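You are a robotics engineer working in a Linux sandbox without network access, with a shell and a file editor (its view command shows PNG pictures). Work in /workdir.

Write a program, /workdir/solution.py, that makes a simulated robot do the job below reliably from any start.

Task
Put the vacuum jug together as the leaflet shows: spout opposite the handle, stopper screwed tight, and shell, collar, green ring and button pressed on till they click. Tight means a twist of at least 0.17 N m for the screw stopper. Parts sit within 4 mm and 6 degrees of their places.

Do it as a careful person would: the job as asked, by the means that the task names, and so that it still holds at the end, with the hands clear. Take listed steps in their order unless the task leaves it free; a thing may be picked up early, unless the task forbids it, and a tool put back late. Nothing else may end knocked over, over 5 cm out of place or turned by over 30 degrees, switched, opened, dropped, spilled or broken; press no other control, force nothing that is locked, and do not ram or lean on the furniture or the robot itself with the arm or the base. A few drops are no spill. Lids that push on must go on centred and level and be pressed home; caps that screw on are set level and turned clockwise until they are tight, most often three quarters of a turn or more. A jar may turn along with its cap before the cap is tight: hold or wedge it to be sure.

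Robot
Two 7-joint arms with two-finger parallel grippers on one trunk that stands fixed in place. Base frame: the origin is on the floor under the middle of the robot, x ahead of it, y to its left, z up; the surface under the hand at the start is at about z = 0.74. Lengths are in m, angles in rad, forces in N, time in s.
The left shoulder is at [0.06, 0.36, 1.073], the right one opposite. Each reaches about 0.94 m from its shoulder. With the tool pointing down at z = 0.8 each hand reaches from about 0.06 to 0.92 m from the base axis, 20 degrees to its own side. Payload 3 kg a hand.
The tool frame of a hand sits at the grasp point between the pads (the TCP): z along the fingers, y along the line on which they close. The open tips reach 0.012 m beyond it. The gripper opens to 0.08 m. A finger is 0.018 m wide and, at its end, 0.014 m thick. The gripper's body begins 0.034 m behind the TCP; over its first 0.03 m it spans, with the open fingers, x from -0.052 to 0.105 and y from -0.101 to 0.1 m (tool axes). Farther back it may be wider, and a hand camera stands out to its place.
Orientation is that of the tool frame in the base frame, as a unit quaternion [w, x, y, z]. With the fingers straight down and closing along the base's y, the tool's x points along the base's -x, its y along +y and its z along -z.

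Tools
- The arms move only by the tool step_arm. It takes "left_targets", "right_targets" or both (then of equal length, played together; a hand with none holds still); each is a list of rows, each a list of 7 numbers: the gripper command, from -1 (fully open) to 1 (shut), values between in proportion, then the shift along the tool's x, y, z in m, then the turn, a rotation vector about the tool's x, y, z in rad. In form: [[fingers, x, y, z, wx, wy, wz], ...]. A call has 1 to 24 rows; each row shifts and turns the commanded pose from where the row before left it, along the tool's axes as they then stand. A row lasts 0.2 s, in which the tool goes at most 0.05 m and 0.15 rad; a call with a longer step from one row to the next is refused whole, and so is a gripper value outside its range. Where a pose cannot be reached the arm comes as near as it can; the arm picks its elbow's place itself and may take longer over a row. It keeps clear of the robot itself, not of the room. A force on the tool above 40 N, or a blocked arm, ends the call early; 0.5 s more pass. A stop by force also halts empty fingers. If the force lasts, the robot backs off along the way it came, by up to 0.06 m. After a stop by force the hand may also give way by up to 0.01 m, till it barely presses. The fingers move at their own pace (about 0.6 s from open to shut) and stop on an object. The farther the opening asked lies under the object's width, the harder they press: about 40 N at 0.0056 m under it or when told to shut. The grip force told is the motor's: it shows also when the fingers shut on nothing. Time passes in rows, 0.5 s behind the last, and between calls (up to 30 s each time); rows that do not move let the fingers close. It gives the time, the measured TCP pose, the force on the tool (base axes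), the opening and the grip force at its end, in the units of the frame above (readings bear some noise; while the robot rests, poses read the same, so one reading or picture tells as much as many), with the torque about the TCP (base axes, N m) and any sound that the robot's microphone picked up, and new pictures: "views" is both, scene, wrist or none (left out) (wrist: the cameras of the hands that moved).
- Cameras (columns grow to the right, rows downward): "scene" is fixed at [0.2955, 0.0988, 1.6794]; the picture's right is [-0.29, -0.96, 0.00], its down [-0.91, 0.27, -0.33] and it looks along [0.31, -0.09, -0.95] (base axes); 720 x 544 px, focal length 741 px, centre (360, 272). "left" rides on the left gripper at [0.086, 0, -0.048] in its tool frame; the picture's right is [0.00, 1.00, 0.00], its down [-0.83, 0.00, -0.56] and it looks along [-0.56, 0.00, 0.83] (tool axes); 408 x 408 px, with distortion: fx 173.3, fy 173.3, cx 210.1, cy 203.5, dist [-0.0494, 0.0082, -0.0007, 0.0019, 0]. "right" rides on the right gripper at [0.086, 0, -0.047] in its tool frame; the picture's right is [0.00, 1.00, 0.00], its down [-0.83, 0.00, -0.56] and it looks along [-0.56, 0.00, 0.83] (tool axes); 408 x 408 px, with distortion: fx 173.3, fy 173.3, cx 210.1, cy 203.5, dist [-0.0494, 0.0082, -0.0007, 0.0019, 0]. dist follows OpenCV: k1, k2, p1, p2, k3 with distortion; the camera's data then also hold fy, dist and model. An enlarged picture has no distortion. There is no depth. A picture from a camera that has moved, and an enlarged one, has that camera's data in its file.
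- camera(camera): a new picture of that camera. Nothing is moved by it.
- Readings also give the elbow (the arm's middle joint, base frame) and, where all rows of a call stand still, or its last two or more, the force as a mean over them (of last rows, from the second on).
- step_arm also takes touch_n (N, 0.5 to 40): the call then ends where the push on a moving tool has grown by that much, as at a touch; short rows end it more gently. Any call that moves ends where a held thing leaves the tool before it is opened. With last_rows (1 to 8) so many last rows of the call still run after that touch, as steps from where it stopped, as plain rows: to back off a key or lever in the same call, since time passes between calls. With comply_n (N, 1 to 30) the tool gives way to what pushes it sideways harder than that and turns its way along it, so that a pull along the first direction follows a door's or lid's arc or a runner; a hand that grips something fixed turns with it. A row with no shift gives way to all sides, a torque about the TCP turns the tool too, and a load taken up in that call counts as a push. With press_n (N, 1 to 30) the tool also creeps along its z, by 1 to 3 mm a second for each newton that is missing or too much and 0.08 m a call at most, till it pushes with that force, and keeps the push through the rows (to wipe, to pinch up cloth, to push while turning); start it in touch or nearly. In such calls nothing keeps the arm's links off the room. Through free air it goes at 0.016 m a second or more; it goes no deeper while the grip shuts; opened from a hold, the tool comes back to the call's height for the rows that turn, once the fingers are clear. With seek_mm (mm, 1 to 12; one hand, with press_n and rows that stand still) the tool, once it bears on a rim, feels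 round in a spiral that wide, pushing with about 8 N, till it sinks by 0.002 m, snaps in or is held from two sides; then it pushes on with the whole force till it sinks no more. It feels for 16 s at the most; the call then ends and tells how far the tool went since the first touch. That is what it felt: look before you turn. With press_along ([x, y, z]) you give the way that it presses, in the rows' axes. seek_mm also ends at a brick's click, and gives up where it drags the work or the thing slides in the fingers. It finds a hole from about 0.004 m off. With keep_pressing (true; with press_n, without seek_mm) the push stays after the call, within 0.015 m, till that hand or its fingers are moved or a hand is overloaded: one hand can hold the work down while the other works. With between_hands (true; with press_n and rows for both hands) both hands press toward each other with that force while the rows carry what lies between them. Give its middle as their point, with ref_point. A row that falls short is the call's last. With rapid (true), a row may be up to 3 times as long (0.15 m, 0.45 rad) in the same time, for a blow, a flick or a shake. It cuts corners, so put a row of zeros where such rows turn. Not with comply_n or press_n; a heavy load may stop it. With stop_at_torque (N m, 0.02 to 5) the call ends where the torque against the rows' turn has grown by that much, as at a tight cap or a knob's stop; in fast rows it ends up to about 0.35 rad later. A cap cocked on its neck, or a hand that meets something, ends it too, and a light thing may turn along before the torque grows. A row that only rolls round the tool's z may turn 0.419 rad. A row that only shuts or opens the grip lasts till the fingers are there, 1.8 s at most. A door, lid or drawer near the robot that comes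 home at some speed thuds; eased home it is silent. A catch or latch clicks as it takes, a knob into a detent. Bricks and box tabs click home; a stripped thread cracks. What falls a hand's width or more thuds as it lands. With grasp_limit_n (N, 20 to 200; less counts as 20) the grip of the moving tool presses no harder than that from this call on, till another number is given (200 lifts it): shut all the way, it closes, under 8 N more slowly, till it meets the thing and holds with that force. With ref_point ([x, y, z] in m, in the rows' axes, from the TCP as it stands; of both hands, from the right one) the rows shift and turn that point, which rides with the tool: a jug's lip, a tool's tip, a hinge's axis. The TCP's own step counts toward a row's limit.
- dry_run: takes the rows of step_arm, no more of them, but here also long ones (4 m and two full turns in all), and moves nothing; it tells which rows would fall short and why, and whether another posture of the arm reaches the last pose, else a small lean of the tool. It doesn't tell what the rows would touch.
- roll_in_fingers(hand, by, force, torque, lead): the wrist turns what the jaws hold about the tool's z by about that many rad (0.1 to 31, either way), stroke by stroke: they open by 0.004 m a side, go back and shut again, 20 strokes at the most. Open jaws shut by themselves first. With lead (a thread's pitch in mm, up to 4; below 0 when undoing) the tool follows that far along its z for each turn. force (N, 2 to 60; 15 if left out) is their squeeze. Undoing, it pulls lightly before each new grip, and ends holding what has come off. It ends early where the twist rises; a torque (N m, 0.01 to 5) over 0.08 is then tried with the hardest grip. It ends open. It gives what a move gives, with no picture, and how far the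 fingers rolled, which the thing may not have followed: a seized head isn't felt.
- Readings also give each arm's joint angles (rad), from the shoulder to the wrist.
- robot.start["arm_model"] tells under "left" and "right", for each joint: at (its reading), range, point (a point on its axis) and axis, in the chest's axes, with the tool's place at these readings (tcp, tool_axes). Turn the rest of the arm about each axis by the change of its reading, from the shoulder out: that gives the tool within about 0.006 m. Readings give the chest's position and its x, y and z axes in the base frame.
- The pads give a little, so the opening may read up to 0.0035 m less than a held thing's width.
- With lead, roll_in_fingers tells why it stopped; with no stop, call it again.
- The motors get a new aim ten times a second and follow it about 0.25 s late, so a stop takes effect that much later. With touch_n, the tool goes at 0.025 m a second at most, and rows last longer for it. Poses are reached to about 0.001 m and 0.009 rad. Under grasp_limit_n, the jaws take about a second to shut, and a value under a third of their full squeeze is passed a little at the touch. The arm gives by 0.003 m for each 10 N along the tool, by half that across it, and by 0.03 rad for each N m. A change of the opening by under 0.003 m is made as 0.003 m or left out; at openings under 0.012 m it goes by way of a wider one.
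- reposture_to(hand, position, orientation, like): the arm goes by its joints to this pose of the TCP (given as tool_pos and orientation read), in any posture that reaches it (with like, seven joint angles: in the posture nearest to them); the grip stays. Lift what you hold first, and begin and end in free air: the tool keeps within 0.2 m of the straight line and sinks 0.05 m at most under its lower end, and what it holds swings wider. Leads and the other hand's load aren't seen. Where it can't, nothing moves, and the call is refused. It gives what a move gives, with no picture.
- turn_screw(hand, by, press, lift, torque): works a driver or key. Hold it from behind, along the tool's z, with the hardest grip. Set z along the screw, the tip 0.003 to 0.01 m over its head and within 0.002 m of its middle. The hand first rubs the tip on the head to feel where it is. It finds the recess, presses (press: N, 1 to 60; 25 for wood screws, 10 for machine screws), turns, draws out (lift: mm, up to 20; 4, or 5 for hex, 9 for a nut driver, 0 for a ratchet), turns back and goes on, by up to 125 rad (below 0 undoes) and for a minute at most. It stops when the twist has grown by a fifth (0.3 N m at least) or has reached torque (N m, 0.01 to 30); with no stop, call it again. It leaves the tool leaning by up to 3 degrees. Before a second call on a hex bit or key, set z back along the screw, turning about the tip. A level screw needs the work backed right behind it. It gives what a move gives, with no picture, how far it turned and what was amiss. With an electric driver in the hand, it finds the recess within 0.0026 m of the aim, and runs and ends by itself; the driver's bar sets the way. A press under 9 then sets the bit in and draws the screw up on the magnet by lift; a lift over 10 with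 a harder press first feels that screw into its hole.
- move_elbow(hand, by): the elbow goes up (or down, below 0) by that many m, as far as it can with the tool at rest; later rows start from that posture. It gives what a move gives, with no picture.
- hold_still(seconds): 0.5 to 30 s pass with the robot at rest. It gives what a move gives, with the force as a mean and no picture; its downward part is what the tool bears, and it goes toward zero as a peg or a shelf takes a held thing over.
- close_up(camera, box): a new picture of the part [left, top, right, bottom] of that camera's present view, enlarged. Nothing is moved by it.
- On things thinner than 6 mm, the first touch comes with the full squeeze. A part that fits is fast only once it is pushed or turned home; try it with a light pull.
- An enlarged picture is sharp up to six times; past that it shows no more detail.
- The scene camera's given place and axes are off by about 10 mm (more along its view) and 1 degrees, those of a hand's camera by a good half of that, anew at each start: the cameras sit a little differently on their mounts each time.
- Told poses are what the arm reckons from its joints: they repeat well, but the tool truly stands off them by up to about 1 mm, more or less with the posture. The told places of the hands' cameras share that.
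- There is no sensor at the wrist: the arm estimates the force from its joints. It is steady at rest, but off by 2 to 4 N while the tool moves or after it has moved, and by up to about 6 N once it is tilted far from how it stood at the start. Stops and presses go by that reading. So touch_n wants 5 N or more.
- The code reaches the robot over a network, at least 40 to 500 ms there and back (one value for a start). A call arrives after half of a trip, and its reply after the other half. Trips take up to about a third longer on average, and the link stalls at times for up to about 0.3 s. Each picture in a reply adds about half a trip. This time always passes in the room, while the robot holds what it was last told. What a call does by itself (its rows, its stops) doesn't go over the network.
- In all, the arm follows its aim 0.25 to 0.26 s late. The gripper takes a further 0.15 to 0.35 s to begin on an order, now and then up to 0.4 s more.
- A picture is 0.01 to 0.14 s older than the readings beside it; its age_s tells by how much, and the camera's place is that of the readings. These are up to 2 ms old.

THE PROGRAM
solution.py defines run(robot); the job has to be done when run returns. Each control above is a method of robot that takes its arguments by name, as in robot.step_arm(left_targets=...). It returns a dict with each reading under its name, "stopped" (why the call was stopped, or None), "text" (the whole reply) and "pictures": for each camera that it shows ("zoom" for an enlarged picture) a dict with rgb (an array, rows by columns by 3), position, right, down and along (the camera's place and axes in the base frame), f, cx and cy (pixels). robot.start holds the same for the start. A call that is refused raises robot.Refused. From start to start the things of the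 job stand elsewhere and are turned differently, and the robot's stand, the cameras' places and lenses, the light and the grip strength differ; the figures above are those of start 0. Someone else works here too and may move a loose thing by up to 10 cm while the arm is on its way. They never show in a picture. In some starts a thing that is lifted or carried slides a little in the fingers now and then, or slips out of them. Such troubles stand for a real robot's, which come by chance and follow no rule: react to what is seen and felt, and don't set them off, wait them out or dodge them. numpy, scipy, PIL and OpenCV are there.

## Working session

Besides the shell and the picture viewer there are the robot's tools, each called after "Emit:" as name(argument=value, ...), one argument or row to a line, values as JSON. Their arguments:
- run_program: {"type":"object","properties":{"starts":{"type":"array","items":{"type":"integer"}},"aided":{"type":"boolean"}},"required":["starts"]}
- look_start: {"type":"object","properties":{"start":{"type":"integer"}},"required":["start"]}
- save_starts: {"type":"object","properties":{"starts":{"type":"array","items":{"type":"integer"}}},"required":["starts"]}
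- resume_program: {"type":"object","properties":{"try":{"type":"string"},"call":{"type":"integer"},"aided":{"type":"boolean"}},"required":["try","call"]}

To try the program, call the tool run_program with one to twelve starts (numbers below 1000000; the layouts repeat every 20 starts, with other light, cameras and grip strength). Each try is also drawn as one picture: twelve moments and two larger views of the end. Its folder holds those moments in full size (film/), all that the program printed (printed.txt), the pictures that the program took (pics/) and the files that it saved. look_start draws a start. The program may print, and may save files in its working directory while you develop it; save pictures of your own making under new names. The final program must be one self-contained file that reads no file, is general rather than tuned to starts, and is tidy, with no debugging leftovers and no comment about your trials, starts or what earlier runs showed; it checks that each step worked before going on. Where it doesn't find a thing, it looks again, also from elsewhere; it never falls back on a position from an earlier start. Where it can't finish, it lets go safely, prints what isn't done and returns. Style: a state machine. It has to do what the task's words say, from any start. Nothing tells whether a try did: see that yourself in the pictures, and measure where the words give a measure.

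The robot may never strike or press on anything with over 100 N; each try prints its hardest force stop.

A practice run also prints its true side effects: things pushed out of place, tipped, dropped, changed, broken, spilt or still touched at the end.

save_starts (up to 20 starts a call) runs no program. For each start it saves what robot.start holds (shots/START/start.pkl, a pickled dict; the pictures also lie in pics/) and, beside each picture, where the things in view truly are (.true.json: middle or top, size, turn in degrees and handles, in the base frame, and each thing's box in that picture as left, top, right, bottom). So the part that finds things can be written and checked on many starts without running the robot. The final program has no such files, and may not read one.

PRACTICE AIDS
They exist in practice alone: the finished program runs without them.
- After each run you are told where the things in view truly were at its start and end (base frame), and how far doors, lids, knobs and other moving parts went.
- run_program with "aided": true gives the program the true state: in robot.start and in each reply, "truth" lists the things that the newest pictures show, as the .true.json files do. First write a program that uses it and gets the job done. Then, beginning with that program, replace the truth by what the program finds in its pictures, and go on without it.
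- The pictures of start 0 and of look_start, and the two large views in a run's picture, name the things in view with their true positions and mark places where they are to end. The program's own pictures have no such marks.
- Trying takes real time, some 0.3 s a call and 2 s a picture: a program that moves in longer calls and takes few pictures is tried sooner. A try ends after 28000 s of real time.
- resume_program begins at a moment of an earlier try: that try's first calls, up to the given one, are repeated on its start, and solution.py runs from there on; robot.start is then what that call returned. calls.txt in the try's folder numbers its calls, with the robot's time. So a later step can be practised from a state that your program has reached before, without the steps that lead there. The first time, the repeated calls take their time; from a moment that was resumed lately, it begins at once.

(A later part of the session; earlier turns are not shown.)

```bash
cd /workdir; for f in dev/ed.py dev/mk.py dev/spy.py dev/load.py dev/xl2.py dev/x22.py dev/x23.py dev/x24.py dev/t16.py dev/sum.py dev/lv.py; do echo "=== $f"; cat $f; done; ls runs | tail -30; df -h /workdir
```

```text
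=== dev/ed.py
B,C,D,Ee,F,G,H=['/workdir/src/%s.py'%n for n in 'b_shapes c_view d_arm e_room f_find g_plan h_job'.split()]
A='/workdir/src/a_base.py';S='/workdir/dev/spy.py'
def sub(f,a,b,n=1):
    s=open(f).read();assert a in s,(f,a);assert n==0 or s.count(a)==1,('many',a);open(f,'w').write(s.replace(a,b))
def between(f,a,b,new):
    s=open(f).read();i=s.index(a);j=s.index(b,i+1);open(f,'w').write(s[:i]+new+s[j:])
=== dev/mk.py
import sys,glob,os
src='\n'.join(open(f).read().rstrip('\n')+'\n' for f in sorted(glob.glob('/workdir/src/[a-z]_*.py')) if os.path.basename(f)[0]<=sys.argv[1])
open('/workdir/solution.py','w').write(src+''.join('\n'+open(f).read() for f in sys.argv[2:]))
=== dev/spy.py

# ---------------------------------------------------------------- dev spy
import pickle, time as _time, traceback
np.set_printoptions(suppress=True, precision=2, linewidth=200)
_out=open('log.txt','w')
def say(*a): print(*a,file=_out,flush=True)
def mm(v): return (np.asarray(v)*1e3).round(1)
class Spy:
    def __init__(s,robot): s.robot=robot;s.start=robot.start;s.n=0;s.Refused=robot.Refused;s.t=0;s.pic=None
    def __getattr__(s,k):
        def call(**a):
            s.n+=1;o=getattr(s.robot,k)(**a);s.t=o.get('t',s.t)
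            for h in ('left','right'):
                if k!='dry_run' and (h+'_targets' in a or a.get('hand')==h): _joints.append((s.n,h,o[h+'_tool_pos'],o[h+'_orientation'],o[h+'_elbow'],o[h+'_joint angles']))
            if o.get('pictures'): s.pic=list(o['pictures'].values())[0]
            odd=[l[:230] for l in o['text'].split('\n') if not l.startswith(('left_','right_','left ','right ','chest','t:','stops so far'))]
            if k=='move_elbow': pass
            elif k=='dry_run':
                if 'every row is in reach' not in o['text']: say('      # DRY',s.n,o['text'][:400])
            elif k not in('close_up','camera') and odd:
                h='left' if 'left_targets' in a else 'right';say('      #',s.n,'touch' if 'changed by as much' in odd[0] and len(odd)==1 else [x.replace('; the commanded pose is now the measured one','') for x in odd],'z%.1f F%.1f w%.1f'%(o[h+'_tool_pos'][2]*1e3-740,o[h+'_force'][2],o[h+'_grip_width']*1e3))
            return o
        return call
_views=[];_q=[];_joints=[]
_view=Arm.view
def view(s,picture):
    v=_view(s,picture);v.idx=len(_views)
    _views.append(dict(pic={k:(cv2.imencode('.jpg',x,[1,97,cv2.IMWRITE_JPEG_SAMPLING_FACTOR,cv2.IMWRITE_JPEG_SAMPLING_FACTOR_444])[1] if k=='rgb' else x) for k,x in picture.items()},hand=s.side,opening=s.opening,call=s.robot.n,
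        fix=(s.camera.fix.p,s.camera.fix.R),mount=(s.camera.mount.p,s.camera.mount.R),held=s.part and (s.part,s.hold.p.copy(),s.hold.R)))
    return v
Arm.view=view
_look=Arm.look_at
def look_at(s,shape,pose,margin):
    v=_look(s,shape,pose,margin);_views[-1].update(name=[k for k,x in SHAPES.items() if x.outline is shape.outline][0],zone=shape.zone,pose=(pose.p,pose.R));return v
Arm.look_at=look_at
_fit=fit
def fit(*a,**k):
    r=_fit(*a,**k);_q.append(r[1]);return r
def wrapm(cls,name,before=None,after=None):
    f=getattr(cls,name)
    def g(s,*a,**k):
        del _q[:];b=before and before(s,*a,**k);r=f(s,*a,**k)
        if after: after(s,b,r,*a,**k)
        return r
    g.__name__=name;setattr(cls,name,g)
def qs(n=4): return 'q '+' '.join('%.2f'%x for x in _q[-n:])+' v%d'%(len(_views)-1)
wrapm(Job,'measure',None,lambda s,b,r,sh,g,*a:say('   measure',_views[-1]['name'],r and '%s z%.1f tilt %.3f'%(mm(r.p-g.p),r.p[2]*1e3-740,r.tilt),qs(5)))
wrapm(Job,'measure_yaw',None,lambda s,b,r,n,g,*a:say('   yaw',n,'%.1f d%.1f'%(np.degrees(r.yaw),np.degrees(wrap(r.yaw-g.yaw))),qs(2)))
wrapm(Job,'measure_hold',lambda s:s.arm.hold,lambda s,b,r:say('   hold',mm(s.arm.hold.place(CLOSE[s.arm.part].middle)-b.place(CLOSE[s.arm.part].middle)),mm(turn_of(s.arm.hold.R@b.R.T)),'w%.1f'%(s.arm.opening*1e3),qs(3)))
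wrapm(Job,'line_up',None,lambda s,b,r,g:say('   lined',mm(s.arm.part_pose.p-g.p),mm(s.arm.part_pose.axis-g.axis)[:2]))
_play=Arm.play
def play(s,rows,**o):
    _play(s,rows,**o)
    if o.get('keep_pressing'): _out.write(' %.2f/%.1f/%.0f'%(s.twist,s.pose.p[2]*1e3-740,s.push))
Arm.play=play
wrapm(Arm,'unwind',None,lambda s,b,r:say('   UNWIND',s.side,s.pose.p,np.round(s.joints,2)))
wrapm(Job,'grip_anew',None,lambda s,b,r,g:say('   regrip w%.1f'%(s.arm.opening*1e3),mm(s.arm.pose.p-g.p)))
wrapm(Job,'push_home',lambda s,m:(s.robot.n,s.arm.pose.p[2]),lambda s,b,r,m:say('   push',s.robot.n-b[0],'dz',mm(s.arm.pose.p[2]-b[1]),s.latched-s.latched_before,'F%.1f'%s.arm.push))
_desc=Arm.descend
def descend(s,d,st):
    r=_desc(s,d,st);say('   descend',mm(d),'short',mm(r),'F%.1f'%s.push);return r
Arm.descend=descend
_cal=calibrate
def calibrate(cam,views,foot):
    r=_cal(cam,views,foot);say('   cal',mm(cam.fix.p),mm(turn_of(cam.fix.R)),mm(r[0].p),r[1],'of',len(views),qs(len(views)));return r
def pk(x): return (x.p,x.R)
def dump(s):
    w=s.world;m=s.move
    pickle.dump(dict(n=s.robot.n,parts={k:pk(p) for k,p in w.parts.items()},fitted=w.fitted,fixtures=w.fixtures,table=w.table and {k:v for k,v in w.table.__dict__.items() if k!='cells'},arm=s.arms.index(s.arm),
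      move=m and (m.name,s.arms.index(m.arm),pk(m.hold),m.target and pk(m.target),m.kind,m.gap),unchecked=s.unchecked,extra=dict(troubles=s.troubles,twists=s.twists,latched_before=s.latched_before),heard=[a.heard for a in s.arms],
      arms=[(pk(a.camera.fix),pk(a.camera.mount),a.fingers,a.bias,a.part,pk(a.hold)) for a in s.arms]),open('state_%03d.pkl'%s.robot.n,'wb'))
def enter(name):
    def f(s):
        m=s.move
        say('%s c%d t%.0f'%(name,s.robot.n,s.robot.t),*([m.name,m.arm.side,'fits' if m.kind==FIT else m.kind+str(m.target.p[:2]),'gap %d'%(m.gap*1e3),'lean %.2f'%np.arccos(min(1,-m.hold.axis[2]))] if name in('approach','aim','set_aside') else []))
        if name in('choose','aim'): dump(s)
    return f
for _n in 'survey calibrate locate seek_jug choose approach drag carry set_aside aim sleeve insert press screw release inspect recover finish'.split():
    wrapm(Job,_n,enter(_n),(lambda s,b,r:say('   ',' '.join('%s%s'%(k[:4],mm(p.place(SHAPES[k].middle)[:2]).round().astype(int)) for k,p in s.world.parts.items()))) if _n=='locate' else None)
_print=print
def print(*a,**k):
    _print(*a,**k)
    if not k: say('!!',*a)
def run(robot):
    r=Spy(robot)
    try: Job(r).run()
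    finally:
        import resource;_print('calls',r.n,'MB',resource.getrusage(0).ru_maxrss>>10);pickle.dump(_joints,open('joints.pkl','wb'));pickle.dump(_views,open('views.pkl','wb'))
=== dev/load.py

# ---------------------------------------------------------------- dev loader
def load_job(r,path):
    d=pickle.load(open(path,'rb'));P=lambda x:Pose(*x)
    st=r.start
    if not st.get('pictures') or set(st['pictures'])<{'left','right'} or 'left' not in st['pictures'] or 'right' not in st['pictures']:
        pics={k:r.camera(camera=k)['pictures'][k] for k in('left','right')}
        o=r.hold_still(seconds=.5);o['pictures']=pics;r.start=o
    j=Job(r);w=j.world
    w.parts={k:P(p) for k,p in d['parts'].items()};w.fitted=d['fitted'];w.fixtures=d['fixtures']
    w.table=TableMap.__new__(TableMap);w.table.__dict__.update(d['table']);w.table.cells=cells(TableMap.AREA,TableMap.CELL)
    for a,(fix,mount,f,bias,part,hold) in zip(j.arms,d['arms']):
        a.camera.fix,a.camera.mount,a.camera.calibrated,a.fingers,a.bias,a.part,a.hold=P(fix),P(mount),True,f,bias,part,P(hold);a.read(r.start)
    j.arm=j.arms[d['arm']];m=d['move']
    j.move=m and Move({True:FIT,False:ASIDE}.get(m[4],m[4]),m[0],j.arms[m[1]],P(m[2]),m[3] and P(m[3]),m[5]);j.unchecked=d['unchecked']
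    for k,v in d.get('extra',{}).items(): setattr(j,k,v)
    for a,h in zip(j.arms,d.get('heard',[])): a.heard=h
    return j
=== dev/xl2.py
LONG={'foot':'jug foot','cushion':'liner cushion','liner':'mirrored flask liner','seal':'neck seal','basket':'tea leaf basket','shell':'steel jug shell','collar':'spout collar','stopper':'screw stopper','ring':'marker ring','button':'pouring button'}
def truth(r,name):
    o=r.camera(camera='scene');T=o['truth'];T=T['things'] if isinstance(T,dict) and 'things' in T else T
    if isinstance(T,dict): T=[t for v in T.values() for t in (v['things'] if isinstance(v,dict) else v)]
    return next((t for t in T if t['name']==LONG[name]),None)
def drop(j,r,name,spot,lean,h):
    w=j.world
    j.move=w.transfer(ASIDE,name,[l for l in next(filter(None,([l for l in w.picks(name,x,ROOMY) if l[0] is j.arms[1]] for x in LEANS)),[])],any_way_round(np.r_[spot,TABLE_Z]),ROOMY)
    j.approach();j.pick();arm=j.arm
    b=np.pi/2;hi=tool_down(np.r_[spot,TABLE_Z+.36],b);tool=Pose(np.r_[spot,TABLE_Z+h],turn([lean,0,0])@hi.R)
    j.travel(hi);arm.play(arm.rows([Pose(hi.p,tool.R),tool],.045)[:24]);arm.play([arm.row()]*2)
    arm.part=None;arm.grip(.08);arm.play(arm.rows([Pose(hi.p,arm.pose.R),hi],.045)[:24]);arm.raise_elbow();j.park(arm)
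    r.hold_still(seconds=3);t=truth(r,name);print(name,r.n,lean,h,spot,t and {k:t[k] for k in('centre','yaw','tilt','foot_top_z')})
    if t: w.parts[name]=upright(np.r_[t['centre'][:2],TABLE_Z])
=== dev/x22.py

def alltruth(o):
    T=o['truth'];T=T['things'] if isinstance(T,dict) and 'things' in T else T
    if isinstance(T,dict): T=[t for v in T.values() for t in (v['things'] if isinstance(v,dict) else v)]
    return {k:t for k in LONG for t in T if t['name']==LONG[k]}
def collect(j,r,names):
    w=j.world;TT={};cam=r.camera
    def camera(**a):
        o=cam(**a);TT.update(alltruth(o));return o
    r.camera=camera;n=len(_views);j.survey();print('survey views',n,len(_views));del r.camera
    for k,t in TT.items():
        print(k,t['centre'],t['yaw'],t['tilt'])
        if k in names: w.parts[k]=upright(np.r_[t['centre'][:2],TABLE_Z])
    for name in names:
        if name not in TT: continue
        p=w.parts[name].p;arm=min(j.arms,key=lambda a:apart(a.shoulder,p));j.use(arm)
        for sw,back,h in ((0,0.,.16),(.6,.09,.14),(-.9,.09,.14)):
            tool=vantage(arm,p,bearing(p-arm.shoulder)+sw*arm.sign,w.obstacles(),back,h)
            if tool: j.travel(tool);arm.look_at(SHAPES[name],upright(p),.03)
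    pickle.dump(TT,open('truth.pkl','wb'))
=== dev/x23.py

def run(robot):
    r=Spy(robot);j=load_job(r,'/workdir/runs/051_start118/state_067.pkl');w=j.world
    for k,p in dict(seal=(.683,-.019),collar=(.58,.048),ring=(.564,-.256),basket=(.302,-.085)).items(): w.parts[k]=upright([*p,TABLE_Z])
    try:
        collect(j,r,['seal','button','ring','stopper','collar','basket','cushion'])
    finally: pickle.dump(_views,open('views.pkl','wb'))
=== dev/x24.py
from lv import *
import sys
run=sys.argv[1];V=views(run);T=pickle.load(open(glob.glob(f'/workdir/runs/{run}*/truth.pkl')[0],'rb'))
_max=max;log=[]
def max(*a,**k):
    if len(a)==1 and isinstance(a[0],list) and a[0] and isinstance(a[0][0],tuple) and isinstance(a[0][0][0],Pose): log[:]=[(round(p.tilt,2),round(q,2)) for p,q in a[0]]
    return _max(*a,**k)
import harness;harness.max=max
S=[getview(e) for e in V if 'name' not in e][-8:]
leaf=find_leaflet(S);known=[leaf.place(LEAFLET.cloud)]
for v in S: v.hide(leaf.place(LEAFLET.hull))
for name in ['foot']+SEARCH_ORDER:
    t=time.time();p=find_part(S,name,np.vstack(known),may_lie=True,step=.008 if name=='foot' else .004)
    if p is None: print(name,None);continue
    m=p.place(SHAPES[name].middle);print(name,(m-T[name]['centre'])*1e3//1,'tilt %.2f'%p.tilt,T[name]['tilt'],'%.0fs'%(time.time()-t),end=' ')
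    known.append(p.place(SHAPES[name].cloud))
    for v in S: v.hide(p.place(SHAPES[name].hull))
    C=[getview(e) for e in V if e.get('name')==name and not e['held']][-3:]
    if C and name in TIPPED:
        t=time.time();p,q=find_stance(C,name,m);print('| close',(p.place(SHAPES[name].middle)-T[name]['centre'])*1e3//1,log,'yaw %.0f'%np.degrees(p.yaw),T[name]['yaw'],'%.0fs'%(time.time()-t),end='')
    print()
=== dev/t16.py
from harness import *
class FT:
    def __init__(s,P):
        s.cells=cells(TableMap.AREA,.005);ys=max(p.place(SHAPES[k].middle)[1] for k,p in P.items())+.04;xs=min(p.place(SHAPES[k].middle)[0] for k,p in P.items())-.06
        s.outline=np.array([[xs,-.8],[1.05,ys]]);s.room=s.margin(s.cells)
    margin=TableMap.margin
def world(i):
    r=FakeRobot(i);arms=[Arm(r,'left'),Arm(r,'right')];th=true_things(i)
    W=World(arms);W.parts={NAMES[t['name']]:true_pose(NAMES[t['name']],t) for t in th if t['name'] in NAMES};W.fixtures=true_fixtures(th);W.table=FT(W.parts)
    return W
if __name__=='__main__':
  for i in range(int(sys.argv[1]),20,2):
    W=world(i);out=[];t0=time.time();tm=0
    try:
        while W.to_do and len(out)<20:
            t1=time.time();m=W.next_move();tm=max(tm,time.time()-t1)
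            out.append('%s%s%s%d'%(m.name[:4] if (m.kind==FIT) else m.name[:4].upper(),'' if (m.kind==FIT) else str(m.target.p[:2].round(2))+'/'*int(m.hold.axis[2]>-.99)+'@'*(m.kind==DRAG),m.arm.side[0].upper(),m.gap*1e3)+'!'*(W.margin<SAFE))
            W=W.after(m.name,m.target,(m.kind==FIT))
    except Trouble as e: out.append(str(e))
    print(i,' '.join(out),'%.0fs max %.0f'%(time.time()-t0,tm),flush=True)
=== dev/sum.py
# summary of runs: sum.py 033
import sys,glob,re
for d in sorted(glob.glob(f'/workdir/runs/{sys.argv[1]}_start*')):
    L=open(d+'/log.txt').read().split('\n')
    ev=[];state=''
    for l in L:
        if re.match(r'[a-z_]+ c\d+',l): state=l;
        if re.match(r'(approach|aim) ',l): part=l.split()[3]
        if 'since the first touch' in l: ev.append('seek:'+part)
        if re.search('DRY|pop|thud|crack|leant|blocked|force on the tool was|above',l): ev.append(state.split()[0]+':'+re.sub(r'.*# ','',l)[:110])
        if l.startswith('!!') and 'put together' not in l: ev.append(state.split()[1]+l[2:90])
    moves=[l.split()[3][:4]+l.split()[4][0].upper()+('' if 'fits' in l else '@' if 'drag' in l else '~') for l in L if l.startswith('approach ')]
    print(d.split('/')[-1],state,' '.join(moves));[print('      ',e) for e in ev[:int(sys.argv[2]) if len(sys.argv)>2 else 8]]
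=== dev/lv.py
# usage: lv.py RUN idx...   shows logged views with model overlays
import sys;sys.path.insert(0,'/workdir/dev')
from harness import *
def views(run): return pickle.load(open(glob.glob(f'/workdir/runs/{run}*/views.pkl')[0],'rb'))
def getview(e):
    p=dict(e['pic']);p['rgb']=cv2.imdecode(p['rgb'],1);v=View(p,LogCam(e),e['opening']);v.raw=p['rgb'];return v
def draw(e,size=500,over=True):
    v=getview(e);k=size/v.raw.shape[0];img=cv2.resize(v.raw[:,:,::-1],None,fx=k,fy=k,interpolation=cv2.INTER_CUBIC)
    if over and 'name' in e: overlay(v,SHAPES[e['name']],Pose(*e['pose']),img,k=k,apart=12)
    return img
if __name__=='__main__':
    V=views(sys.argv[1]);ims=[]
    for a in sys.argv[2:]:
        i=int(a.rstrip('n'));im=draw(V[i],420,not a.endswith('n'));cv2.putText(im,'v%d c%d'%(i,V[i]['call']),(4,16),0,.55,(0,255,0),1);ims.append(im)
    n=min(4,len(ims))
    while len(ims)%n: ims.append(0*ims[0])
    cv2.imwrite('/workdir/v/a.png',np.vstack([np.hstack(ims[i:i+n]) for i in range(0,len(ims),n)]))
046_start95
046_start97
046_start98
046_start99
047_start88
048_start108
048_start86
048_start98
049_start88
050_start101
050_start102
050_start106
050_start109
050_start110
050_start128
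051_start111
051_start112
051_start113
051_start114
051_start115
051_start116
051_start117
051_start118
052_start118
053_start118
054_start118
055_start118
056_start118
057_start118
058_start118
Filesystem      Size  Used Avail Use% Mounted on
/dev/vda        252G  5.4G   76G   7% /
```

```bash
cd /workdir; grep -h -A3 -E "^press " runs/05[01]_start*/log.txt | grep push | sort | uniq -c | sort -rn | head -20; grep -h -B4 -A8 -E "^press " runs/051_start111/log.txt | head -70; grep -h "has left" runs/*/log.txt | sort | uniq -c
```

```text
      1    push 9 dz -3.0 1 F10.5
      1    push 9 dz -2.1 1 F10.2
      1    push 9 dz -1.4 1 F6.5
      1    push 9 dz -1.3 1 F13.8
      1    push 9 dz -1.3 1 F12.8
      1    push 9 dz -1.0 1 F12.1
      1    push 8 dz -2.0 1 F15.3
      1    push 8 dz -1.5 1 F9.9
      1    push 8 dz -1.5 1 F13.1
      1    push 8 dz -1.5 1 F12.8
      1    push 8 dz -1.3 1 F14.3
      1    push 8 dz -1.3 1 F13.2
      1    push 8 dz -1.3 1 F11.2
      1    push 8 dz -1.2 1 F9.1
      1    push 8 dz -1.2 1 F8.2
      1    push 8 dz -1.2 1 F13.1
      1    push 8 dz -1.1 1 F7.2
      1    push 8 dz -1.1 1 F13.9
      1    push 8 dz -1.0 1 F13.4
      1    push 8 dz -1.0 1 F12.4
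   hold [0. 0. 0.] [-0.   0.1 -0. ] w51.5 q 0.96 0.94 0.93 v70
   lined [-0.2 -0.1  0.3] [1.1 1.5]
      # 207 touch z185.2 F-0.9 w51.5
   descend 22.3 short 2.7 F3.7
press c208 t353
      # 216 ['heard: snap'] z182.9 F20.5 w51.5
   push 9 dz -2.1 1 F10.2
inspect c219 t366
   measure shell [-0.4 -0.7 -2.5] z16.5 tilt 0.006 q 0.83 0.83 0.80 0.78 0.95 v72
   yaw shell -84.1 d5.9 q 0.81 v73
choose c224 t370
approach c224 t370 seal right fits gap 30 lean 0.00
   measure seal [1.1 1.6 0.5] z0.5 tilt 0.000 q 0.92 0.92 0.72 0.93 0.87 v75
--
   hold [-0. -0. -0.] [-0.2 -0.6  0. ] w58.5 q 0.72 0.92 v90
   lined [-0.3  0.1  0.1] [6.  1.6]
      # 273 touch z207.8 F0.9 w58.5
   descend 27.8 short 2.4 F3.7
press c274 t440
      # 281 ['heard: snap'] z206.4 F19.5 w58.5
   push 8 dz -1.2 1 F9.1
inspect c284 t452
   measure collar [ 0.3 -0.4 -3.5] z169.5 tilt 0.003 q 0.83 0.83 0.71 0.81 0.73 v92
   yaw shell -84.4 d-1.0 q 0.55 0.95 v95
   yaw collar -83.1 d0.3 q 0.97 v96
choose c293 t459
approach c293 t459 basket left fits gap 30 lean 0.00
--
   hold [-0. -0.  0.] [-0.   0.2 -0. ] w45.6 q 0.75 v129
   lined [-0.   0.1  0.3] [-2.  -1.4]
      # 449 touch z249.4 F1.2 w45.2
   descend 11.0 short 2.0 F4.7
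press c450 t705
      # 458 ['heard: snap'] z246.1 F18.8 w44.9
   push 9 dz -3.0 1 F10.5
inspect c461 t717
   measure ring [ 0.4  0.3 -2.3] z234.7 tilt 0.002 q 0.89 0.89 0.87 0.88 0.88 v131
choose c465 t721
approach c465 t721 button right fits gap 19 lean 0.00
   measure button [ 0.9  0.6 -0. ] z-0.0 tilt 0.000 q 0.96 0.96 0.86 0.96 0.87 v133
   descend 35.5 short -0.0 F0.1
--
   hold [0. 0. 0.] [ 1.6  2.1 -0. ] w26.5 q 0.63 v138
   hold [ 0. -0. -0.] [-1.2 -1.7  0. ] w26.5 q 0.64 v139
   lined [ 0.4 -0.1 -0.2] [2.6 1.7]
   descend 12.2 short 1.7 F8.1
press c488 t755
      # 490 ['heard: snap'] z257.2 F10.8 w26.5
   push 3 dz -1.1 1 F10.9
inspect c493 t761
   measure button [ 0.2 -0.  -3. ] z233.0 tilt 0.008 q 0.87 0.88 0.70 0.87 0.81 v141
choose c497 t765
finish c497 t765
!! The jug is put together.
      1 !! aim: the button has left the fingers
      1 !! aim: the cushion has left the fingers
      2 !! aim: the liner has left the fingers
      3 !! aim: the ring has left the fingers
      2 !! aim: the seal has left the fingers
      1 !! aim: the shell has left the fingers
      1 !! button the button has left the fingers
      1 !! pick: the collar has left the fingers
      1 !! pick: the liner has left the fingers
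      9 !! pick: the seal has left the fingers
      4 !! pick: the shell has left the fingers
      1 !! set_aside: the collar has left the fingers
```

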